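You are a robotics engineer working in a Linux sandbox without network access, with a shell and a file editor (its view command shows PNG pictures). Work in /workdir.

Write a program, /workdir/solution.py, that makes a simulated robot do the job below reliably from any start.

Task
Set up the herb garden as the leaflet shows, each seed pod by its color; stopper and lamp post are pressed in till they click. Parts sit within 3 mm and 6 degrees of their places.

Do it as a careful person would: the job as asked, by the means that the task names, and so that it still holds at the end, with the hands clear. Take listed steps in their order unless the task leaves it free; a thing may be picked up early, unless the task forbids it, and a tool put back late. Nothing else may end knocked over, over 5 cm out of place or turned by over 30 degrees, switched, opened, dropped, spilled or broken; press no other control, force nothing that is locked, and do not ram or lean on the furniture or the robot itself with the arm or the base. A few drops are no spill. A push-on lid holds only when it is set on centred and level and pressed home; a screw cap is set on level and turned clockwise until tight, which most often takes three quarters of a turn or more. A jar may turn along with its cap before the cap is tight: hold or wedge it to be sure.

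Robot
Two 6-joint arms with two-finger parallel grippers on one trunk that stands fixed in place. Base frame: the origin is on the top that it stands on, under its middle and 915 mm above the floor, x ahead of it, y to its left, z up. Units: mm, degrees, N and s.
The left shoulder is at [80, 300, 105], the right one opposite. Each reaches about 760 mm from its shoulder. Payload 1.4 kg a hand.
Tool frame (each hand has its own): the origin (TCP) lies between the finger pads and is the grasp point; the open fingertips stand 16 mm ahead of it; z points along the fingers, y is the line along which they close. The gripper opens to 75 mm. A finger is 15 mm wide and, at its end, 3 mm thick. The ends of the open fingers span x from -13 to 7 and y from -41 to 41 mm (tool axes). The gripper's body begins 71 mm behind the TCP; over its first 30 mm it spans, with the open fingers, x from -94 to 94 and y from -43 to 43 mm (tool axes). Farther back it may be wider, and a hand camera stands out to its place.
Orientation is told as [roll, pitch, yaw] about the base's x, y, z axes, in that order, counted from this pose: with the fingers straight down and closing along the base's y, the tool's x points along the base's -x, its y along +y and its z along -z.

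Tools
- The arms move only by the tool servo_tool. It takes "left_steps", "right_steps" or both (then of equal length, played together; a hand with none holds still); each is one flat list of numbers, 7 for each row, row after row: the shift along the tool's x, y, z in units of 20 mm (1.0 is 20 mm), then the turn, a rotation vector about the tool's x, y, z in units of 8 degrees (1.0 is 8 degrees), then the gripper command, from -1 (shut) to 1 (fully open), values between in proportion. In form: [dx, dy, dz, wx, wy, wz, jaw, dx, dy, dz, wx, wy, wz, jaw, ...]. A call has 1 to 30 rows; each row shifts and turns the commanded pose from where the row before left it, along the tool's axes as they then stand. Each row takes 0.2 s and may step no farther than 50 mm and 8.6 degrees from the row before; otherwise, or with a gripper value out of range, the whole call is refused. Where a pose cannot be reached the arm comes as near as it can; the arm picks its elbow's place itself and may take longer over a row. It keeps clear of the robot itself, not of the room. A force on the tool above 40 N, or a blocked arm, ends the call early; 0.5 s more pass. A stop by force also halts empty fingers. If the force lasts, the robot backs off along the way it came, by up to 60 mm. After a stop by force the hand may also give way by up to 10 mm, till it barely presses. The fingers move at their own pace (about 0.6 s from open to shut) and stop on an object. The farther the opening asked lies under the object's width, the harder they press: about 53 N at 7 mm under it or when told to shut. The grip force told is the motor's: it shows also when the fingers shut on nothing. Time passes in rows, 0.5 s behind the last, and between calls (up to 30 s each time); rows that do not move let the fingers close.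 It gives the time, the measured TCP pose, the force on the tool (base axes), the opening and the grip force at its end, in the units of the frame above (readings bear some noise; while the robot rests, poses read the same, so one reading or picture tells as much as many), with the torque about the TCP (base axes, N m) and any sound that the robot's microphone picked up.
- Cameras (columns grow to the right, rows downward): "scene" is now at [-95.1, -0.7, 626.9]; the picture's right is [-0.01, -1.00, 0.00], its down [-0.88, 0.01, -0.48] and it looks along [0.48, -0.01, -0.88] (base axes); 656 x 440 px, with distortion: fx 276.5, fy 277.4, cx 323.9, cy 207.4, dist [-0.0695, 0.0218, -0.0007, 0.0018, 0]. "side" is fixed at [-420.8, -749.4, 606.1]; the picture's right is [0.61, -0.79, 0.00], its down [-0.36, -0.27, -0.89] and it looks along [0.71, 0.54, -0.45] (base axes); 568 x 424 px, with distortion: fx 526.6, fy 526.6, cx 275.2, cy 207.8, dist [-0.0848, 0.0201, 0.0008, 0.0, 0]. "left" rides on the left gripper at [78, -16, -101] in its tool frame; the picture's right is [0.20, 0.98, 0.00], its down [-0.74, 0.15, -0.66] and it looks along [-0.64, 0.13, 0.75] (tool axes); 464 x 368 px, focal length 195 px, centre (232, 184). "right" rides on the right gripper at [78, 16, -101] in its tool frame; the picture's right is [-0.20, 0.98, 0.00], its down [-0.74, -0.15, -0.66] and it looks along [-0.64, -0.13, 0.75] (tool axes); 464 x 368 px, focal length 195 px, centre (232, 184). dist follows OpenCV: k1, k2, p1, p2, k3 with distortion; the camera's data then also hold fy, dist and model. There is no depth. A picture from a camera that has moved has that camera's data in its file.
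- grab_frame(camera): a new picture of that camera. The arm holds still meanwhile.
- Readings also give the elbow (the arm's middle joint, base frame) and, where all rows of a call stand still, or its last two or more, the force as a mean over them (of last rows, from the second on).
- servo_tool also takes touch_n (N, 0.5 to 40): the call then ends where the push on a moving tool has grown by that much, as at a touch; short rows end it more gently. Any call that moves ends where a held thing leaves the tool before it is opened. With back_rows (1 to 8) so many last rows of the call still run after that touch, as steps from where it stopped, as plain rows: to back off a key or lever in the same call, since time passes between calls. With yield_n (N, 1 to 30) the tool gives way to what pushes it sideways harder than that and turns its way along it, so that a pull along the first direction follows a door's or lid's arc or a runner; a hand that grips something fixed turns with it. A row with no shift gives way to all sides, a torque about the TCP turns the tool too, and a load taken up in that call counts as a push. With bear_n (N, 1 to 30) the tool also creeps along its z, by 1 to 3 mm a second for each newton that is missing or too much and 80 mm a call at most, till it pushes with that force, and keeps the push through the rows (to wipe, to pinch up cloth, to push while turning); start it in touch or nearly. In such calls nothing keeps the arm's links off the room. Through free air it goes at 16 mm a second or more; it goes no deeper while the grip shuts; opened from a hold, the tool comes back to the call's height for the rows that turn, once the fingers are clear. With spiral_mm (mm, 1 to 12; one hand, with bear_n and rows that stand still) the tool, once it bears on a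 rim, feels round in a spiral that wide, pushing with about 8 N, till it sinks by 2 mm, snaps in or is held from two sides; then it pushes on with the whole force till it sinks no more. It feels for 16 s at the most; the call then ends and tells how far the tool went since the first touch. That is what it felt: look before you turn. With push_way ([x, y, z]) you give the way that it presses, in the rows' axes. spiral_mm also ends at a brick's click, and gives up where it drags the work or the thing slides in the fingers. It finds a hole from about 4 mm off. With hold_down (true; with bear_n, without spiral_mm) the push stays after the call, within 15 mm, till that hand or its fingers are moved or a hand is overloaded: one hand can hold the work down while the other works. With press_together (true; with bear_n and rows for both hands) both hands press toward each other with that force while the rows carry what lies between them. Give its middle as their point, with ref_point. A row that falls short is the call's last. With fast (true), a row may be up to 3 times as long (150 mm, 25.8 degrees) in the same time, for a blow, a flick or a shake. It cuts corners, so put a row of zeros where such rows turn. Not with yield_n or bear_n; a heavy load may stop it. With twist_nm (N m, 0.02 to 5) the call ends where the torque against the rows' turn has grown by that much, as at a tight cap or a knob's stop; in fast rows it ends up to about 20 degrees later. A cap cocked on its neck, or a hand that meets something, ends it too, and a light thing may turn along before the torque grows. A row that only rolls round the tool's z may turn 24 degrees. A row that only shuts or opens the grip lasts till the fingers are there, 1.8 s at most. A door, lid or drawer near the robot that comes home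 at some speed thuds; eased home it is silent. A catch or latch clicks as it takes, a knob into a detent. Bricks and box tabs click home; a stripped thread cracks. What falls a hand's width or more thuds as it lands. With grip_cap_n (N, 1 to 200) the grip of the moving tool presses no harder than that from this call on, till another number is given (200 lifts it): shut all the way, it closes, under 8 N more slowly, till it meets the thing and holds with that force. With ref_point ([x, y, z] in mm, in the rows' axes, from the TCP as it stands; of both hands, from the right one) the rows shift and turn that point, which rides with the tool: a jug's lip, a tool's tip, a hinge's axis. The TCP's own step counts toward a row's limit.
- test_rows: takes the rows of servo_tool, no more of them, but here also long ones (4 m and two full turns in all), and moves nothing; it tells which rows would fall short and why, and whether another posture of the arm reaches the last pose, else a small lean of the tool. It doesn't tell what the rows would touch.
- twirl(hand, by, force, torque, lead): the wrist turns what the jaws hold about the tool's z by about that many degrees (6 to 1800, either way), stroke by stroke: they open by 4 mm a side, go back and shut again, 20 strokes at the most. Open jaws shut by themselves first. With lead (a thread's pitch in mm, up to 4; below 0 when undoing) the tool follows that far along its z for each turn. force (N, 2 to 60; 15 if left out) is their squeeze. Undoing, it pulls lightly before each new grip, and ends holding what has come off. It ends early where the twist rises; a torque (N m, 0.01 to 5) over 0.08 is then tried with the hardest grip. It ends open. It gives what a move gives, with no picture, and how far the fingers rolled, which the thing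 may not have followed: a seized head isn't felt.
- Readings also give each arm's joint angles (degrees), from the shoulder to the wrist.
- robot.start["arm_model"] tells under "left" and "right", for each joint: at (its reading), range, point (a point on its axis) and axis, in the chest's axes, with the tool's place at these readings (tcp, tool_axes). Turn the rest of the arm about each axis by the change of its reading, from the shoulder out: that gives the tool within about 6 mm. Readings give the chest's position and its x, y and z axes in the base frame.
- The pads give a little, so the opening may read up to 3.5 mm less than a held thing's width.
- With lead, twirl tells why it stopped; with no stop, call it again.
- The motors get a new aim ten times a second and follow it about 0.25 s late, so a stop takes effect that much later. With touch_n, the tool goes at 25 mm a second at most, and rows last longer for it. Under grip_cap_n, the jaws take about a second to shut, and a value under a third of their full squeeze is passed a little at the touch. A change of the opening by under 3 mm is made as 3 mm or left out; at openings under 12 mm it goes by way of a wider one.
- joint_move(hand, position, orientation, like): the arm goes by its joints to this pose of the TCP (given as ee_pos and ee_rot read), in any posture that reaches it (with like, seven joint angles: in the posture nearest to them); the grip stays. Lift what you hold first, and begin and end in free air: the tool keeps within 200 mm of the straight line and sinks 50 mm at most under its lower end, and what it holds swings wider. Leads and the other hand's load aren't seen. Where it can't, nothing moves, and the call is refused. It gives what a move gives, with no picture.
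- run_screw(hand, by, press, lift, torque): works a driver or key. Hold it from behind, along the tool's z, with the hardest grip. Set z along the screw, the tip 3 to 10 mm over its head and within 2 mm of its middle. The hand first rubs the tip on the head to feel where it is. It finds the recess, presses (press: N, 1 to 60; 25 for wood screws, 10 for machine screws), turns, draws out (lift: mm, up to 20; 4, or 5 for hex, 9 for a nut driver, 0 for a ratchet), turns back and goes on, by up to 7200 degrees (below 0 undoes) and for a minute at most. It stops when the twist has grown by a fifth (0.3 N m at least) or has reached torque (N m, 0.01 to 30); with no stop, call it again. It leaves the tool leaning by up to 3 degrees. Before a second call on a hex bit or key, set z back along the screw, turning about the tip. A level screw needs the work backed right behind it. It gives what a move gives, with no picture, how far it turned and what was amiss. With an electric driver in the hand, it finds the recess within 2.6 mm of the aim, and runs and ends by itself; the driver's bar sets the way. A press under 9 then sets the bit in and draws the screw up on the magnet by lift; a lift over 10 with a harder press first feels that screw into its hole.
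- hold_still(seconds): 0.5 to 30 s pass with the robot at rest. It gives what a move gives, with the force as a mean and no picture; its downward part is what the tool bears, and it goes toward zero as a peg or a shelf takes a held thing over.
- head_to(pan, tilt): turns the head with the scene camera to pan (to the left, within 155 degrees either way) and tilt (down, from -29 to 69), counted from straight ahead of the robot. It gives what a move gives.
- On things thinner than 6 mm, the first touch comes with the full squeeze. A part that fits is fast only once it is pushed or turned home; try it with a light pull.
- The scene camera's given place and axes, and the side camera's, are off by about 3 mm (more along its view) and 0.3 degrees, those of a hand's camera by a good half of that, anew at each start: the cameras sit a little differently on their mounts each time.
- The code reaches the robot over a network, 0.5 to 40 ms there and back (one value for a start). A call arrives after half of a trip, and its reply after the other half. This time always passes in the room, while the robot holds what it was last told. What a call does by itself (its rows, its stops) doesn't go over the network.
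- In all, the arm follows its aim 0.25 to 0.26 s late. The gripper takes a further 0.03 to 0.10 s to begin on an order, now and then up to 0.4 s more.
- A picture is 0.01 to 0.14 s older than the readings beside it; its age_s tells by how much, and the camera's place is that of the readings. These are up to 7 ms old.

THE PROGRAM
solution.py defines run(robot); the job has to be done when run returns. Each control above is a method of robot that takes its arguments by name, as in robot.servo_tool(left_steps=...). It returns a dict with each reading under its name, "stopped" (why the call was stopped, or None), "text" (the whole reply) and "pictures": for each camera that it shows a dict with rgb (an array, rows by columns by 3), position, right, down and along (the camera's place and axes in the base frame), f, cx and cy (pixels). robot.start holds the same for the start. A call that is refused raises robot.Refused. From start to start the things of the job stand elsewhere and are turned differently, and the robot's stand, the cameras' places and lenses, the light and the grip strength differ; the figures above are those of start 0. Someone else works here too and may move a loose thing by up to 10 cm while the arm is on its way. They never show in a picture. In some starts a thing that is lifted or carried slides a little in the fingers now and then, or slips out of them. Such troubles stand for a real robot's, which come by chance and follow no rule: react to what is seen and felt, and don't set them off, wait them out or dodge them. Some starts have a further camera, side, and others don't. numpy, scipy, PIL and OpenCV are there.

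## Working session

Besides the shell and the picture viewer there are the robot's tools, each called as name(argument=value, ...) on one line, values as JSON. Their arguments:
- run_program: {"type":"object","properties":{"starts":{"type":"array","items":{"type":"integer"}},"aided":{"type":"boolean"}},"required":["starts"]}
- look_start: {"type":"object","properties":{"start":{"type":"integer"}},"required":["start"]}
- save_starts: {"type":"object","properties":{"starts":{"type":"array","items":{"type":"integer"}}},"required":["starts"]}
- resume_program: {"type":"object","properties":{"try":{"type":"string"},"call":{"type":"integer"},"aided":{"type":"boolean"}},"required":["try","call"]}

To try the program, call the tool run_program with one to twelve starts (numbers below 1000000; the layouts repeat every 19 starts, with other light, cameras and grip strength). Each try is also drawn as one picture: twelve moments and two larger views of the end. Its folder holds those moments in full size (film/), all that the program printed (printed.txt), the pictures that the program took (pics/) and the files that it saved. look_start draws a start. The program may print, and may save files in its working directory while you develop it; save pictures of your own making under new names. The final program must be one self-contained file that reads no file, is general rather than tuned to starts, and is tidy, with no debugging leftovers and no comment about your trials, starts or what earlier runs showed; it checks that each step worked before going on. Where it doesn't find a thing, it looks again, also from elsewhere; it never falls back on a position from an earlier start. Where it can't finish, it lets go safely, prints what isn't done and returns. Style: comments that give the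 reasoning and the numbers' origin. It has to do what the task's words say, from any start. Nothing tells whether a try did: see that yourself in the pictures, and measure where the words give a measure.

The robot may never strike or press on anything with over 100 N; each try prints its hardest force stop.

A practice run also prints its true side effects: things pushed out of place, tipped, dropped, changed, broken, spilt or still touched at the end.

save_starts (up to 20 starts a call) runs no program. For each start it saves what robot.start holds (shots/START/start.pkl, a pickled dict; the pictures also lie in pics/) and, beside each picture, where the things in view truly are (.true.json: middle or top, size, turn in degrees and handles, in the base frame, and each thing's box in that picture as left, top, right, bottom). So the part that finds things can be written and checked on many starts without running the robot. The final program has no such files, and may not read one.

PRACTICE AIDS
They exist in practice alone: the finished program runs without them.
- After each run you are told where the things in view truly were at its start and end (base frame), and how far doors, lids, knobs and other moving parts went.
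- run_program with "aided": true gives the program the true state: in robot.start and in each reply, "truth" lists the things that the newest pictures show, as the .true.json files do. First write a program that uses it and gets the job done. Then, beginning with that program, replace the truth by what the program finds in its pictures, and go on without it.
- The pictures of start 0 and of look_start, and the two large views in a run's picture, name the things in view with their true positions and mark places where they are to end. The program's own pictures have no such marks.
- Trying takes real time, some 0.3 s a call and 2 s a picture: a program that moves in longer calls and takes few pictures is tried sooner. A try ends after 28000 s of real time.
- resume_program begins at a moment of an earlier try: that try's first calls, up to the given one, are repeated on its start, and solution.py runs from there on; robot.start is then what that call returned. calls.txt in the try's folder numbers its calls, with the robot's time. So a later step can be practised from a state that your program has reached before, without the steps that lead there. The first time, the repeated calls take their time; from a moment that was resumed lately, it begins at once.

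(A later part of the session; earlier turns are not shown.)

```bash
cd /workdir; cat runs/010*/out.txt | cut -c1-200
```

```text
   look 8 scene 
   spot tank 0.69 [304.1  59.2   0.    0.    0.    1. ]
   spot mat 0.58 [276.4 366.1   0.    0.    0.   -5.9]
   spot deck 0.91 [242.8 369.7   9.    0.    0.   -5.8]
   spot pump 0.77 [343.6 260.1   9.    0.    0.   -3.8]
   spot stopper 0.90 [353.2 333.9   9.    0.    0.    0. ]
   look 10 scene post 0.27
   spot board 0.82 [ 364.9 -423.1    0.     0.     0.     2. ]
   spot hood 0.91 [ 374.  -421.6    9.     0.     0.     2.6]
   spot green pod 0.86 [ 261.3 -427.1    9.     0.     0.     0. ]
   spot red pod 0.75 [ 267.6 -548.     9.     0.     0.     0. ]
   spot yellow pod 0.76 [ 255.1 -307.4    9.     0.     0.     0. ]
   spot purple pod 0.85 [ 258.1 -368.2    9.     0.     0.     0. ]
   spot blue pod 0.89 [ 265.  -488.3    9.     0.     0.     0. ]
   spot dome 1.25 [ 323.6 -424.6    9.     0.     0.     0. ]
   spot dome 1.24 [ 320.8 -364.6    9.     0.     0.     0. ]
   spot dome 1.23 [ 316.6 -304.1    9.     0.     0.     0. ]
   spot dome 1.23 [ 326.6 -484.5    9.     0.     0.     0. ]
   spot dome 0.92 [ 330.9 -546.5    9.     0.     0.     0. ]
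## call 11 t 30
== pump tank
   travel left [190.  525.3 300. ] room 18 at 304 [ 1.4 -0.7 -0.8  0.2  0.2 -0.1] 
   plan cost 1.8 lean 27 turn 0 spin 0
   travel left [342.5 261.7 117.5] room 18 at 300 [ 1.5 -2.   0.7 -0.1  0.6 -0.2] 
   look 15 left 
   glide [-1.5 -1.2 -1.1  0.1 -0.1 -0.3] [-0.6 -0.4  1.8] 
   look 17 left deck 0.37
   glide [-1.2  0.5 -0.4 -0.2 -0.1  0.1] [ 0.1 -1.1  2.6] 
   width 39.2
   look 27 left tank 0.35 pump 0.39 deck 0.40
   in hand [-0.3 -0.7  0.6 -0.3  0.3 -0.4] [2.  1.5 1.5 0.3 0.3 0.5]
   glide [ 3.  -0.3  3.1  0.   0.9  0.1] [-1.3  0.7 -3.8] 
   look 29 left deck 0.38 pump 0.44
   travel left [328.4  59.9  69.8] room 18 at 150 [ 2.4  0.1 -2.  -0.   0.9  0.4] 
   look 31 left pump 0.72
   hover [-2.   0.5 27.7  0.4  0.2 -0.5] sd [0.3 0.2 0.2 0.2 0.3 0.4]
   glide [-0.   0.9 -1.6 -0.   0.   0.1] [-0.7 -0.5  0.9] 
   glide [ 1.7  1.   1.5 -0.1  0.  -0. ] [0.1 0.  1.5] 
   trimmed [-0.8  1.   7.1  0.   0.   0. ] sd [0.8 0.7 0.7 0.3 0.3 0.4]
   look 40 left pump 0.62
   seen [ 0.  -1.6  6.7 -0.4 -0.2  0. ] sd [0.3 0.2 0.2 0.2 0.3 0.3]
   trimmed [ 0.  -1.6  6.7 -0.4 -0.2  0. ] sd [0.3 0.2 0.2 0.2 0.3 0.3]
   look 47 left pump 0.58
   seen [ 0.  -0.5  6.7 -0.  -0.4  0.1] sd [0.2 0.2 0.2 0.2 0.2 0.3]
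   trimmed [ 0.  -0.5  6.7 -0.  -0.4  0.1] sd [0.2 0.2 0.2 0.2 0.2 0.3]
   look 53 left pump 0.53
   seen [ 0.2  0.2  6.6  0.1 -0.5  0.1] sd [0.2 0.2 0.2 0.1 0.2 0.3]
      text: stopped in row 6 (left hand): the force on the tool changed by as much as was asked; the commanded pose now lies on the row's line, as far along as the tool got
   glide [-4.4  0.4 -8.3 -0.1 -0.  -0.1] [ 0.1  0.2 -0.8] stopped in row 6 (left hand): the force on the tool changed by as much as was asked; the commanded pose now lies on the row's line, as far alo
stopped in row 6 (left hand): the force on the tool changed by as much as was asked; the commanded pose now lies on the row's line, as far along as the tool got
   down [ 0.4  0.7  6.4  0.2 -0.5  0.1] sd [0.3 0.2 0.2 0.2 0.2 0.3]
   look 55 left pump 0.58
   seen [ 0.5  0.4  6.5  0.1 -0.6  0.1] sd [0.2 0.2 0.2 0.1 0.2 0.3]
      text: the left tool went since the first touch: [1.6, -0.8, -8.0] | stopped in row 5 (left hand): it sank and bears again, or is held from two sides; the commanded pose is now the measured one
t: 93.2
left_ee_pos: [327.9, 57.3, 42.2]
left_ee_rot: [-2.9, -25.8, 4.3]
left_contact_force: [0.3, -0.5, 0.3]
left_mean force: [-0.4, -0.11, 7.36]
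left_moment: [0.05, 0.06, -0.01]
left_width: 39.2
left_grasp_force: 35.9
left_joint angles: [45.3, 11.0, 0.0, 112.2, 37.2, 107.3, 45.9]
left_elbow: [109.0, 249.9, 364.1]
right_ee_pos: [-52.1, -717.4, 303.1]
right_ee_rot: [0.9, -40.8, -105.8]
right_contact_force: [-0.3, 1.4, -1.5]
right_mean force: [0.0, 0.2, -0.27]
right_moment: [0.02, 0.0, -0.02]
right_width: 74.9
right_grasp_force: 0.1
right_joint angles: [-105.3, 21.3, 0.0, 42.2, 75.7, 89.5, 0.4]
right_elbow: [29.1, -412.0, 351.1]
left joints allow a turn about the tool's z of: [170.0, -70.0]
the left tool went since the first touch: [1.6, -0.8, -8.0]
chest position: [0.0, 0.1, 104.9]
chest axes: [[1.0, 0.0, 0.0], [0.0, 1.0, 0.0], [0.0, 0.0, 1.0]]
head pan, tilt: [0.1, 55.1]
stopped in row 5 (left hand): it sank and bears again, or is held from two sides; the commanded pose is now the measured one
   spiral [ 0.5  0.4  6.5  0.1 -0.6  0.1] sd [0.2 0.2 0.2 0.1 0.2 0.3]
   look 58 left pump 0.42
   seen [ 2.4 -0.6 -1.2  0.  -1.2  0.2] sd [0.2 0.2 0.2 0.1 0.2 0.3]
   glide [ 1.1 -0.7  2.6  0.1  0.   0.1] [ 0.6  0.1 -3.9] 
   look 61 left 
   released [ 3.3 -0.5 -2.3  0.2 -2.2 -0.6] sd [0.5 0.3 0.5 0.3 0.5 0.4]
## call 61 t 117
== deck tank
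   plan cost 1.1 lean 15 turn 0 spin 0
   travel left [251.7 371.6  94.5] room 18 at 120 [ 2.2 -0.9  1.4  0.1  0.4 -0.2] 
   look 63 left 
   glide [-0.   0.6 -0.5  0.  -0.2 -0.1] [ 1.4 -1.8  1.7] 
   look 65 left 
   glide [-0.9  1.1  1.  -0.1 -0.1  0. ] [0.8 0.3 2.8] 
   width 11.5
   look 73 left 
   in hand [-0.7 -0.3 -0.6 -0.3  0.3 -0.1] [1.7 1.4 1.5 0.2 0.2 0.2]
   glide [ 1.8 -1.4  0.4  0.3  0.4 -0. ] [ 0.3  0.7 -4.1] 
   look 75 left post -0.01 deck 0.60
   travel left [311.7  59.9 122. ] room 18 at 122 [ 3.1  0.8 -0.5 -0.4  0.5  0.2] 
   look 77 left deck 0.59
   look 78 scene post -0.19 deck 0.69
   hover [-0.9  0.6 25.8  0.4  0.5 -0.1] sd [0.3 0.4 0.5 0.1 0.1 0.1]
   glide [ 2.4  1.3  2.9 -0.5  0.5 -0. ] [ 4.4 -3.1  1. ] 
   glide [-1.5 -0.6 -0.9  0.   0.  -0.1] [ 3.4 -4.4 -0.5] 
   trimmed [ 1.3 -0.6 10.2 -0.1  0.   0.1] sd [0.7 0.8 0.8 0.2 0.2 0.2]
   look 85 left deck 0.61
   seen [ 0.2 -0.6  9.4 -0.1  0.2 -0.2] sd [0.3 0.7 0.5 0.1 0.1 0.1]
      text: stopped in row 8 (left hand): the force on the tool changed by as much as was asked; the commanded pose now lies on the row's line, as far along as the tool got
   glide [-1.2 -0.5 -7.2  0.1  0.   0.2] [-0.7  1.2 -0.5] stopped in row 8 (left hand): the force on the tool changed by as much as was asked; the commanded pose now lies on the row's line, as far alo
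stopped in row 8 (left hand): the force on the tool changed by as much as was asked; the commanded pose now lies on the row's line, as far along as the tool got
   down [-0.4 -1.   4.3 -0.1  0.2 -0.4] sd [0.4 0.7 0.6 0.2 0.2 0.1]
   look 87 left deck 0.67
   seen [-0.2 -0.2  4.4 -0.2 -0.2 -0.2] sd [0.2 0.3 0.2 0.1 0.1 0.1]
      text: the left tool went since the first touch: [1.4, -6.7, -19.7] | stopped in row 5 (left hand): it sank and bears again, or is held from two sides; the commanded pose is now the measured one
t: 139.1
left_ee_pos: [311.1, 49.6, 81.9]
left_ee_rot: [-12.7, -14.7, 7.1]
left_contact_force: [-0.9, 0.9, 1.1]
left_mean force: [1.78, -1.08, 6.69]
left_moment: [-0.05, -0.1, 0.02]
left_width: 11.5
left_grasp_force: 52.9
left_joint angles: [40.8, 7.7, 0.0, 106.7, 46.4, 92.0, 45.8]
left_elbow: [102.0, 263.9, 367.1]
right_ee_pos: [-52.0, -717.7, 303.6]
right_ee_rot: [0.9, -40.9, -105.8]
right_contact_force: [0.2, 3.3, -4.0]
right_mean force: [0.35, 2.17, -2.76]
right_moment: [-0.02, -0.02, -0.03]
right_width: 74.9
right_grasp_force: 0.0
right_joint angles: [-105.3, 21.4, 0.0, 42.0, 75.7, 89.5, 0.4]
right_elbow: [29.1, -412.0, 351.1]
left joints allow a turn about the tool's z of: [170.0, -70.0]
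the left tool went since the first touch: [1.4, -6.7, -19.7]
chest position: [0.0, 0.1, 104.9]
chest axes: [[1.0, 0.0, 0.0], [0.0, 1.0, 0.0], [0.0, 0.0, 1.0]]
head pan, tilt: [0.1, 55.1]
stopped in row 5 (left hand): it sank and bears again, or is held from two sides; the commanded pose is now the measured one
   spiral [-0.2 -0.2  4.4 -0.2 -0.2 -0.2] sd [0.2 0.3 0.2 0.1 0.1 0.1]
   look 90 left deck 0.60
   seen [  0.6 -14.3 -14.5  -9.9  -1.8   0.5] sd [0.3 0.6 0.3 0.1 0.2 0.1]
   glide [-1.5 -0.9 -1.2  0.2 -0.3  0. ] [ 0.4 -0.2 -2.7] 
   look 93 left tank 0.00 deck 0.00 stopper 0.00
   released [  0.6 -14.3 -14.5  -9.9  -1.8   0.5] sd [1.  1.2 1.5 1.  1.  1. ]
## call 93 t 181
== dipstick deck
   plan cost 0.2 lean 20 turn 0 spin -60
   travel left [359.8 402.3 137.3] room 18 at 180 [ 0.3  2.4 -1.7  0.4  0.3 -0. ] 
   look 95 left post 0.21
   glide [-0.1  1.2  0.3  0.   0.1  0.2] [3.9 2.9 2.5] 
   look 97 left post 0.27
   glide [-2.8  0.5  0.1 -0.1 -0.4 -0.1] [-1.2  0.9  2.2] 
   width 15.8
   look 105 left dipstick 0.40 post 0.32
   in hand [-0.8 -0.2  0.8  0.2  0.5  0.2] [1.8 1.4 1.5 0.3 0.4 0.2]
   glide [-1.2 -0.1 -1.8 -0.3 -0.5  0. ] [-0.6  0.6 -3.1] 
   look 107 left post 0.29 dipstick 0.39
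   travel left [351.2 -30.6 169.6] room 18 at 170 [-4.8 -2.7 -3.3  0.3 -1.2  0.4] 
   look 109 left deck -0.05 dome 0.12 red 0.23 dome 0.20 dome 0.09 dome -0.17 dipstick 0.32
   hover [18.3 -6.  76.1  1.2 -0.4  0. ] sd [1.4 2.4 2.6 1.  1.1 1. ]
   glide [ 2.7  0.9  2.8 -0.   0.3  0.2] [ 4.5 -5.3  3.3] 
   glide [ 0.3 -0.3  1.3  0.2  0.1  0.2] [ 5.4 -5.3  2.5] 
   trimmed [ 9.  -3.6 51.8 -0.1  0.1  0. ] sd [1.5 2.4 2.6 1.1 1.1 1. ]
   look 118 left board 0.31 deck -0.04 dome 0.14 red 0.27 dome 0.16 dome 0.07 dome -0.21 dipstick 0.35
   seen [ 7.6 -5.1 50.5 -0.4  0.7  0. ] sd [1.2 2.2 2.5 1.  1.1 1. ]
   trimmed [ 7.6 -5.1 50.5 -0.4  0.7  0. ] sd [1.2 2.2 2.5 1.  1.1 1. ]
   look 125 left board 0.35 deck -0.03 dome 0.10 red 0.28 dome 0.15 dome 0.06 dome -0.20 dipstick 0.33
   seen [ 8.1 -4.3 50.5 -0.5  0.6  0. ] sd [1.2 2.2 2.5 1.  1.1 1. ]
   trimmed [ 8.1 -4.3 50.5 -0.5  0.6  0. ] sd [1.2 2.2 2.5 1.  1.1 1. ]
   look 132 left board 0.34 deck -0.02 dome 0.11 red 0.28 dome 0.17 dome 0.05 dome -0.21 dipstick 0.34
   seen [ 8.4 -3.7 50.6 -0.5  0.6  0. ] sd [1.2 2.2 2.5 1.  1.1 1. ]
      text: stopped in row 17 (left hand): the force on the tool changed by as much as was asked; the commanded pose now lies on the row's line, as far along as the tool got
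   glide [-22.6  -4.1 -43.   -0.2  -1.8   0.3] [-1.6  2.2 -0.7] stopped in row 17 (left hand): the force on the tool changed by as much as was asked; the commanded pose now lies on the row's line, as 
stopped in row 17 (left hand): the force on the tool changed by as much as was asked; the commanded pose now lies on the row's line, as far along as the tool got
   down [ 9.1 -3.8 46.1 -0.2 -1.2 -0. ] sd [1.3 2.3 2.5 1.  1.1 1. ]
   look 134 left board 0.35 deck -0.03 dome 0.10 red 0.33 dome 0.17 dome 0.02 dome -0.19 dipstick 0.26
   seen [ 9.2 -3.6 46.1 -0.3 -1.1 -0. ] sd [1.2 2.2 2.5 1.  1.1 1. ]
      text: the left tool went since the first touch: [7.6, -11.9, -0.1]
t: 203.7
left_ee_pos: [356.2, -42.6, 144.4]
left_ee_rot: [-7.4, -36.6, -53.1]
left_contact_force: [2.3, 0.9, 11.9]
left_mean force: [-0.88, 1.75, 8.68]
left_moment: [0.13, 0.12, -0.08]
left_width: 15.8
left_grasp_force: 26.8
left_joint angles: [45.4, 17.0, 0.0, 85.5, 42.0, 78.0, -6.3]
left_elbow: [128.0, 231.3, 358.1]
right_ee_pos: [-52.3, -718.1, 305.1]
right_ee_rot: [0.9, -41.1, -105.8]
right_contact_force: [-1.1, 0.8, 0.7]
right_mean force: [-0.03, 0.06, -0.04]
right_moment: [0.02, 0.02, -0.03]
right_width: 74.9
right_grasp_force: 0.0
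right_joint angles: [-105.3, 21.5, 0.0, 41.6, 75.8, 89.5, 0.4]
right_elbow: [28.9, -413.0, 351.0]
left joints allow a turn about the tool's z of: [110.0, -130.0]
the left tool went since the first touch: [7.6, -11.9, -0.1]
chest position: [0.0, 0.1, 104.9]
chest axes: [[1.0, 0.0, 0.0001], [0.0, 1.0, 0.0], [-0.0001, 0.0, 1.0]]
head pan, tilt: [0.1, 55.1]
   spiral [ 9.2 -3.6 46.1 -0.3 -1.1 -0. ] sd [1.2 2.2 2.5 1.  1.1 1. ]
   look 137 left board 0.42 deck -0.05 dome 0.08 green 0.43 red 0.41 dome 0.14 dome 0.04 dome -0.13 dipstick 0.27
   seen [30.6 -2.6 44.1 -0.2 -6.9 -0. ] sd [1.2 2.5 2.8 1.  1.1 1. ]
   glide [-0.1  0.1 -2.   0.  -0.3  0. ] [-4.4  5.1 -3.1] 
   look 140 left dipstick -0.06 dome 0.13 red 0.26 dome 0.15 dome 0.06 dome -0.18
   released [30.5 -2.7 44.3 -0.2 -6.9 -0. ] sd [1.6 2.7 3.1 1.4 1.5 1. ]
## call 140 t 266
== stopper deck
   plan cost 2.8 lean 25 turn 0 spin 0
   travel left [351.4 337.1  94.6] room 18 at 176 [ 5.2  0.7  0.2  0.1  0.  -0.7] 
   look 142 left 
   glide [ 0.9  0.5  0.8  0.1  0.1 -0.1] [0.4 1.8 2.3] 
   look 144 left 
   glide [-1.9  0.8 -0.1 -0.4 -0.3 -0.1] [-1.3  1.3  3.8] 
   width 13.3
   look 150 left 
   in hand [-0.3 -0.6  0.9  0.3  0.3 -0. ] [1.7 1.4 1.4 0.4 0.4 0.2]
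   glide [ 0.7 -0.  -1.4 -0.1 -0.4  0.1] [-0.4  0.5 -3.1] 
   look 152 left stopper 0.73
   travel left [340.7 139.   99.7] room 18 at 150 [ 0.9  0.7  1.4 -0.5  0.6  0.1] 
   look 154 left tank 0.00 mat 0.00 deck 0.00 stopper 0.78
   hover [ 1.1 -4.5 26.2  0.4  0.4 -0. ] sd [7.5 7.4 7.5 2.1 2.1 2.1]
   glide [-3.1 -1.6 -1.9  0.4 -0.1 -0.2] [ 2.5 -3.   1.8] 
   glide [-0.3 -1.4  0.3  0.2 -0.2 -0.1] [0.1 0.  2.5] 
   trimmed [ 0.8 -3.3 10.  -0.2 -0.2 -0. ] sd [7.1 7.  7.2 2.  2.  2. ]
   look 163 left tank 0.00 mat 0.00 deck 0.00 stopper 0.73
   seen [ 0.6 -2.4  9.7 -0.2 -0.2 -0. ] sd [10.   9.9 10.   2.6  2.7  2.6]
   trimmed [ 0.6 -2.4  9.7 -0.2 -0.2 -0. ] sd [10.   9.9 10.   2.6  2.7  2.6]
   look 170 left tank 0.13 mat 0.09 stopper 0.79
   seen [  3.8 -19.   14.8   5.6   7.7  -0.4] sd [0.4 0.2 0.3 0.3 0.4 0.2]
   trimmed [  3.8 -19.   14.8   5.6   7.7  -0.4] sd [0.4 0.2 0.3 0.3 0.4 0.2]
   look 175 left tank 0.13 stopper 0.69
   seen [ 0.1 -2.2 16.4 10.   7.7 -0.7] sd [0.4 0.2 0.3 0.3 0.3 0.2]
   glide [-3.2 -0.4 -1.9  0.3 -1.   0.2] [-0.2 -0.8  5.1] 
head pan, tilt: [0.1, 55.1]
   down [ 2.3  1.3  0.2  9.7  6.8 -0.6] sd [0.7 0.7 0.7 0.4 0.4 0.3]
   look 177 left tank 0.28 stopper 0.55
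   seen [ 0.4  1.2  1.3 10.1  6.7 -0.6] sd [0.4 0.2 0.3 0.3 0.3 0.2]
      text: the left tool went since the first touch: [0.7, -4.4, -6.2] | stopped in row 5 (left hand): it sank and bears again, or is held from two sides; the commanded pose is now the measured one
t: 259.7
left_ee_pos: [342.9, 140.9, 49.2]
left_ee_rot: [-10.0, -27.5, 8.5]
left_contact_force: [-1.8, 1.0, 3.9]
left_mean force: [-2.06, 0.01, 9.85]
left_moment: [0.01, 0.07, 0.0]
left_width: 14.8
left_grasp_force: 52.9
left_joint angles: [29.3, -2.8, 0.0, 127.1, 27.7, 98.1, 33.3]
left_elbow: [66.0, 296.1, 369.0]
right_ee_pos: [-52.3, -718.2, 305.1]
right_ee_rot: [0.9, -41.1, -105.8]
right_contact_force: [-0.8, 0.4, 0.1]
right_mean force: [-0.24, -0.02, -0.1]
right_moment: [0.02, 0.01, 0.01]
right_width: 74.9
right_grasp_force: 0.0
right_joint angles: [-105.3, 21.5, 0.0, 41.6, 75.8, 89.5, 0.4]
right_elbow: [28.9, -413.0, 351.0]
left joints allow a turn about the tool's z of: [160.0, -80.0]
the left tool went since the first touch: [0.7, -4.4, -6.2]
chest position: [0.0, 0.1, 104.9]
chest axes: [[1.0, 0.0, 0.0001], [0.0, 1.0, 0.0], [-0.0001, 0.0, 1.0]]
head pan, tilt: [0.1, 55.1]
stopped in row 5 (left hand): it sank and bears again, or is held from two sides; the commanded pose is now the measured one
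   spiral [ 0.4  1.2  1.3 10.1  6.7 -0.6] sd [0.4 0.2 0.3 0.3 0.3 0.2]
   look 180 left tank 0.00 mat 0.00 deck 0.00
   seen [  3.3  -4.4 -12.7   8.5   5.   -0.4] sd [7.  7.  7.  1.8 1.8 1.8]
   glide [-2.9  2.4  0.2 -0.6 -1.  -0. ] [ 0.  -1.  -2.2] 
   look 183 left tank 0.21 stopper -0.01
   released [  4.4  -7.4 -15.7   8.9   6.4  -0.5] sd [1.5 1.4 1.8 1.1 1.1 0.3]
## call 183 t 344
```

```bash
cd /workdir && ls && ls src dev runs && cat build.py
```

```text
build.py
dev
pics
runs
sheet.py
shots
solution.py
src
start0
v
dev:
c1.py
c2.py
c3.py
c4.py
calib.py
err0.pkl
ex1.py
ex2.py
ex3.py
fit_board.pkl
fit_mat.pkl
fit_tank.pkl
geo.py
gv.py
hook.py
kin.py
lib0.py
rl.py
survey.py
t1.py
t2.py
t3.py
t4.py
tw.py
vis0.py

runs:
002_start1
003_start0
004_start0
005_start0
006_start0
008_start1
008_start40004
008_start900009
009_start1
009_start40004
009_start60006
009_start900009
010_start0

src:
a_geometry.py
b_shapes.py
c_view.py
d_world.py
e_arm.py
f_job.py
#!/usr/bin/env python
# build.py [final] [stop=N] [resume=RUN:CALL]
import sys,glob,re
opt=dict(a.split('=') if '=' in a else (a,1) for a in sys.argv[1:])
s=''.join(open(f).read() for f in sorted(glob.glob('/workdir/src/[a-z]_*.py')))
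if 'final' in opt:
    s=''.join(l for l in s.splitlines(True) if not re.match(r'\s*(note|checkpoint|show)\(',l))
else:
    res=None
    if 'resume' in opt:
        r,c=opt['resume'].split(':');res=glob.glob('/workdir/runs/%s*'%r)[0]+'/state_%s.pkl'%c
    s+=open('/workdir/dev/hook.py').read()+'STOP=%s\nRESUME=%r\n'%(opt.get('stop'),res)
open('/workdir/solution.py','w').write(s);compile(s,'solution.py','exec');print(len(s.splitlines()),'lines')
```

```bash
cd /workdir && cat src/a_geometry.py src/b_shapes.py
```

```text
"""Sets up the herb garden: pump, deck, dipstick, stopper, pods, domes, post, hood.

The arms' readings are millimetres and degrees off, and the fits are about a
millimetre, so the cameras do the measuring. Every thing is a few simple blocks
whose outlines are fitted to the edges in the pictures. One Kalman filter keeps
the poses of all things, hands and cameras, so that a held part is known relative
to its seat. Each part is then looked at, gripped, lined up over its seat, lowered
by feel, let go and looked at again.

Units are mm, degrees and N. Poses are 4 x 4 matrices. A thing's own frame has its
origin in the middle of its foot, x toward its back, y to its left and z up.
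"""
import itertools
from typing import NamedTuple

import cv2
import numpy as np
from scipy.spatial import ConvexHull
from scipy.spatial.transform import Rotation

UP = np.array([0., 0., 1.])
HAND_DOWN = np.diag([-1., 1., -1., 1.])  # the tool's axes at roll = pitch = yaw = 0
inv = np.linalg.inv


# ------------------------------------------------------------------ geometry

def length(v):
    return np.linalg.norm(v, axis=-1)


def unit(v):
    return v / np.maximum(length(v), 1e-9)[..., None]


def frame(place=(0, 0, 0), turn=(0, 0, 0)):
    """The pose at a place, turned by a rotation vector."""
    pose = np.eye(4)
    pose[:3, :3] = cv2.Rodrigues(np.radians(np.array(turn, float)))[0]
    pose[:3, 3] = place
    return pose


def flat(x=0, y=0, z=0, yaw=0):
    return frame((x, y, z), (0, 0, yaw))


def from_axes(place, axes):
    """The pose with these three axes, which may be rounded."""
    u, _, vt = np.linalg.svd(np.transpose(axes))
    pose = frame(place)
    pose[:3, :3] = u @ vt
    return pose


def six(pose):
    """Place and rotation vector of a pose, or of each of a stack of poses."""
    turn = Rotation.from_matrix(pose[..., :3, :3]).as_rotvec(degrees=True)
    return np.concatenate([pose[..., :3, 3], turn], -1)


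def nudge(step):
    """The inverse of six()."""
    return frame(step[:3], step[3:])


def at(pose, points):
    """Points of a frame, told in the frame that its pose is given in."""
    points = np.asarray(points, float)
    moved = points @ np.swapaxes(pose[..., :3, :3], -1, -2)
    return moved + (pose[..., None, :3, 3] if points.ndim > 1 else pose[..., :3, 3])


def skew(v):
    return np.array([[0, -v[2], v[1]], [v[2], 0, -v[0]], [-v[1], v[0], 0]])


def adjoint(pose):
    """Turns a small step of a frame into the same motion told in the outer frame."""
    turn = pose[:3, :3]
    return np.block([[turn, np.radians(skew(pose[:3, 3]) @ turn)], [0 * turn, turn]])


def yaw_of(pose):
    return np.degrees(np.arctan2(pose[1, 0], pose[0, 0]))


def tilt_of(pose):
    return np.degrees(np.arccos(np.clip(pose[2, 2], -1, 1)))


def wrap(angle, period=360):
    return (angle + period / 2) % period - period / 2


def raised(pose, height):
    return flat(z=height) @ pose


def hand_pose(place, yaw, lean):
    """A hand that heads along yaw, its fingers leaning forward from straight down."""
    return flat(*place, yaw) @ frame(turn=(0, -lean, 0)) @ HAND_DOWN


# -------------------------------------------------------------------- shapes

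class Block:
    """An upright block with rounded corners, or a hole of that shape.

    half: half its size along x and y. edges: which outlines show in pictures, of
    t(op), b(ottom) and s(ides); T is a top whose near edge shows as well. taper: how
    much narrower its foot is. tone: its colour. shade: 1 if it is always lighter than
    what lies beside it, -1 if darker.
    """

    def __init__(self, half, heights, middle=(0, 0), radius=0, bevel=0, taper=0, edges='tbs',
                 hole=False, solid=True, tone=None, shade=0):
        self.half, self.middle = np.array(half, float), np.array([*middle, 0.])
        self.bottom, self.top = heights
        self.radius, self.bevel, self.taper, self.edges = radius, bevel, taper, edges
        self.hole, self.solid, self.tone, self.shade = hole, solid and not hole, tone, shade
        self.core = np.array([*self.half - radius, 0])
        self.slope = taper / (self.top - self.bottom)
        self.spacing = np.clip(self.half.sum() / 14, 2, 8)
        # Points and outward normals round the block: a side and a corner at a time.
        points, normals = [], []
        for quarter, corner in enumerate(self.core * [(1, 1, 0), (-1, 1, 0), (-1, -1, 0), (1, -1, 0)]):
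            out, along = flat(yaw=90 * quarter)[:3, :2].T
            for share in self.shares(2 * abs(self.core @ along)):
                points.append(corner + radius * out - along * share * 2 * abs(self.core @ along))
                normals.append(out)
            for share in self.shares(radius * np.pi / 2):
                normals.append(flat(yaw=90 * (quarter + share))[:3, 0])
                points.append(corner + radius * normals[-1])
        self.rim, self.normals = np.array(points) + self.middle, np.array(normals)
        # Bounding planes (normal, offset), to tell what the block hides.
        around = np.array([flat(yaw=yaw)[:3, 0] for yaw in np.arange(0, 360, 22.5 if radius > 4 else 90)])
        offsets = around @ self.middle + abs(around) @ self.core + radius - self.slope * self.top
        self.planes = np.vstack([np.c_[around - self.slope * UP, offsets],
                                 [*UP, self.top], [*-UP, -self.bottom]])

    def shares(self, span):
        count = int(span / self.spacing + .5)
        return (np.arange(count) + .5) / max(count, 1)

    def outline(self, eye):
        """Points of the edges that face an eye: place, direction, outward normal, shade."""
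        found = [(np.zeros((0, 3)),) * 3 + (np.zeros(0),)]
        side = unit(self.normals - self.slope * UP) * (-1 if self.hole else 1)
        along = np.cross(UP, self.normals)
        for key, height, cap, inset in (('t', self.top, UP, 0), ('b', self.bottom, -UP, self.taper)):
            if key in self.edges.lower():
                points = self.rim - inset * self.normals + height * UP
                sight = unit(eye - points)
                cap_shows, side_shows = sight @ cap > 0, (sight * side).sum(1) > 0
                crease = cap_shows & side_shows
                out = unit(np.cross(along, sight))
                out *= np.sign((out * (cap + side)).sum(1))[:, None]
                # A bevel draws the outline in from the sharp corner.
                points = points + self.bevel * (np.where(crease[:, None], unit(cap + side), out) - cap - side)
                keep = cap_shows | side_shows if key.upper() in self.edges else cap_shows != side_shows
                found.append((points[keep], along[keep], out[keep], np.where(crease, 0, self.shade)[keep]))
        shares = self.shares(self.top - self.bottom)[:, None] if 's' in self.edges else []
        for hand in (1, -1) if len(shares) else ():
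            # The upright line at which the line of sight grazes the block.
            head = self.middle + self.top * UP
            out = unit(np.cross(UP, eye - head)) * hand
            for _ in range(3):
                corner = head + np.sign(out) * self.core
                sight = (eye - corner) * [1, 1, 0]
                cosine = (self.radius + self.slope * (eye - corner)[2]) / max(length(sight), 1e-6)
                out = unit(cosine * unit(sight) + hand * np.sqrt(max(0, 1 - cosine ** 2)) * np.cross(UP, unit(sight)))
            if abs(cosine) < 1:
                down = (self.bottom - self.top) * UP - self.taper * out
                found.append((corner + self.radius * out + shares * down, unit(down) + 0 * shares,
                              out + 0 * shares, np.full(len(shares), self.shade)))
        return [np.concatenate(column) for column in zip(*found)]

    def holds(self, other):
        return self.bottom <= other.bottom and other.top <= self.top

    def distance(self, points):
        """How far points lie outside the block (below zero: inside)."""
        past = abs(points - self.middle) - self.core
        aside = length(np.maximum(past[..., :2], 0)) + np.minimum(past[..., :2].max(-1), 0) - self.radius
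        above = np.maximum(points[..., 2] - self.top, self.bottom - points[..., 2])
        return np.hypot(np.maximum(aside, 0), np.maximum(above, 0)) + np.minimum(np.maximum(aside, above), 0)


def disc(radius, heights, middle=(0, 0), **look):
    return Block((radius, radius), heights, middle, radius, **look)


def behind(planes, eye, points, depth):
    """Which points an eye sees only through more than this depth of a convex body."""
    rays = points - eye
    rate = rays @ planes[:, :3].T
    cross = (planes[:, 3] - planes[:, :3] @ eye) / np.where(abs(rate) < 1e-9, 1e-9, rate)
    enter = np.where(rate < 0, cross, 0).max(1).clip(0)
    leave = np.where(rate >= 0, cross, 1).min(1).clip(max=1)
    return (leave - enter) * length(rays) > depth


# The kit's sizes were measured by fitting these outlines to close-up pictures from
# many sides. The leaflet gives the order of the steps and each pod's hole.
TRAY_TOP = 9  # of the mat and the board that the parts are laid out on
TANK_FLOOR, TANK_TOP, CRADLE_X, SOCKET_X = 8, 76, 29.3, 82.3
DECK_TOP, POD_RING, POD_FLOOR, POD_TOP, POST_TOP = 5, 33.2, 40, 47, 201
SLEEVE_X = 104.8
POD_HOLES = {'green': (-30, 70), 'red': (-30, 0), 'yellow': (-30, -70),
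             'purple': (26, 45), 'blue': (26, -45)}
STOPPER_HOLE, DIPSTICK_HOLE = (44, 88), (44, -88)
STANDS = {'dipstick': (78, 40), 'post': (78.2, 110.2)}  # sleeves on the mat that hold these upright

SHAPES = {
    'tank': [
        Block((69.5, 115), (0, TANK_TOP), radius=4, bevel=1, edges='ts', solid=False, tone='white'),
        Block((66.6, 112.1), (TANK_FLOOR, TANK_TOP), bevel=1, edges='t', hole=True),
        Block((19.8, 24), (TANK_FLOOR, 13.2), (CRADLE_X, 0), edges='tb', solid=False, shade=-1),
        Block((16.7, 20.9), (TANK_FLOOR, 13.2), (CRADLE_X, 0), edges='tb', hole=True),
        Block((11.8, 17.1), (0, 75.4), (SOCKET_X, 0), edges='ts', solid=False),
        Block((7, 12), (20, 75.4), (SOCKET_X, 0), edges='T', hole=True, shade=1),
        *(Block((1.5, 115), (0, TANK_TOP), (x, 0), edges='') for x in (68, -68)),
        *(Block((69.5, 1.5), (0, TANK_TOP), (0, y), edges='') for y in (113.5, -113.5))],
    'mat': [
        Block((110, 140), (0, 8.3), radius=15, edges='t', solid=False, tone='mat'),
        disc(10.9, (TRAY_TOP, 27.2), STANDS['dipstick']),
        Block((12.5, 17.4), (TRAY_TOP, 33.5), STANDS['post'])],
    'board': [Block((135, 150), (0, 7.2), radius=15, edges='t', solid=False, tone='wood')],
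    'pump': [
        Block((16.7, 19.7), (0, 33.6), radius=2.6, bevel=2.6, tone='black', shade=-1),
        disc(5, (33.6, 46), bevel=1.8, tone='blue')],
    'deck': [
        Block((65, 110), (0, DECK_TOP), edges='tb', tone='slate'),
        *(disc(15.3, (0, DECK_TOP), place, edges='tb', hole=True, tone='slate') for place in POD_HOLES.values()),
        disc(10.7, (0, DECK_TOP), STOPPER_HOLE, edges='tb', hole=True),
        disc(5.3, (0, DECK_TOP), DIPSTICK_HOLE, edges='tb', hole=True),
        Block((24.1, 4.4), (DECK_TOP, 23), (25.7, 0), radius=1.5, bevel=1.5, edges='ts')],
    'dipstick': [
        disc(8, (50, 66), bevel=1, tone='orange'),
        disc(4.3, (0, 50), edges='s', tone='white')],
    'stopper': [
        disc(13, (6.3, 10), bevel=.3, edges='tb', tone='teal'),
        disc(7.9, (10, 23), bevel=1, edges='ts'),
        disc(8.9, (0, 6.3), bevel=1, edges='bs')],
    'post': [Block((7, 11.5), (0, POST_TOP), radius=1, bevel=1, tone='steel')],
    'hood': [
        Block((37.6, 100), (0, 11), (37.6, 0), radius=20, bevel=1.6, edges='tb', tone='white'),
        Block((40.5, 15), (11, 26.3), (52.2, 0), radius=1.5, bevel=1.5, edges='ts'),
        Block((12, 17.3), (0, 34), (SLEEVE_X, 0))],
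    'dome': [
        disc(15, (0, 28.3), bevel=10, edges='t', solid=False, tone='glass'),
        disc(15, (0, 18), edges='bs', solid=False, tone='glass')],
    **{colour + ' pod': [
        disc(19.1, (POD_RING, 46.6), bevel=.3, tone=colour),
        disc(15.4, (POD_FLOOR, 44.8), edges='T', hole=True),
        disc(14.1, (0, POD_RING), bevel=.5, taper=2, edges='bs', tone='black', shade=-1)]
       for colour in POD_HOLES}}


def hand_hulls(opening, side):
    """Corners of the two fingers, the gripper's body and its camera, in the tool frame.

    The finger's wedge was measured in pictures of one hand taken by the other.
    """
    finger = np.array([(7, 0, 16), (-3, 0, 16), (7, 3, 16), (-3, 3, 16), (7, 0, -70), (7, 26, -62),
                       (7, 26, -70), (-98, 0, -47), (-98, 0, -65), (-98, 26, -55)]) + (0, opening / 2, 0)
    body = np.array(list(itertools.product((-98, 7), (-48, 48), (-62, -170))))
    camera = np.array(list(itertools.product((7, 100), (-25, 25), (-88, -125))))
    return [finger, finger * (1, -1, 1), body, camera + (0, -16 if side == 'left' else 16, 0)]
```

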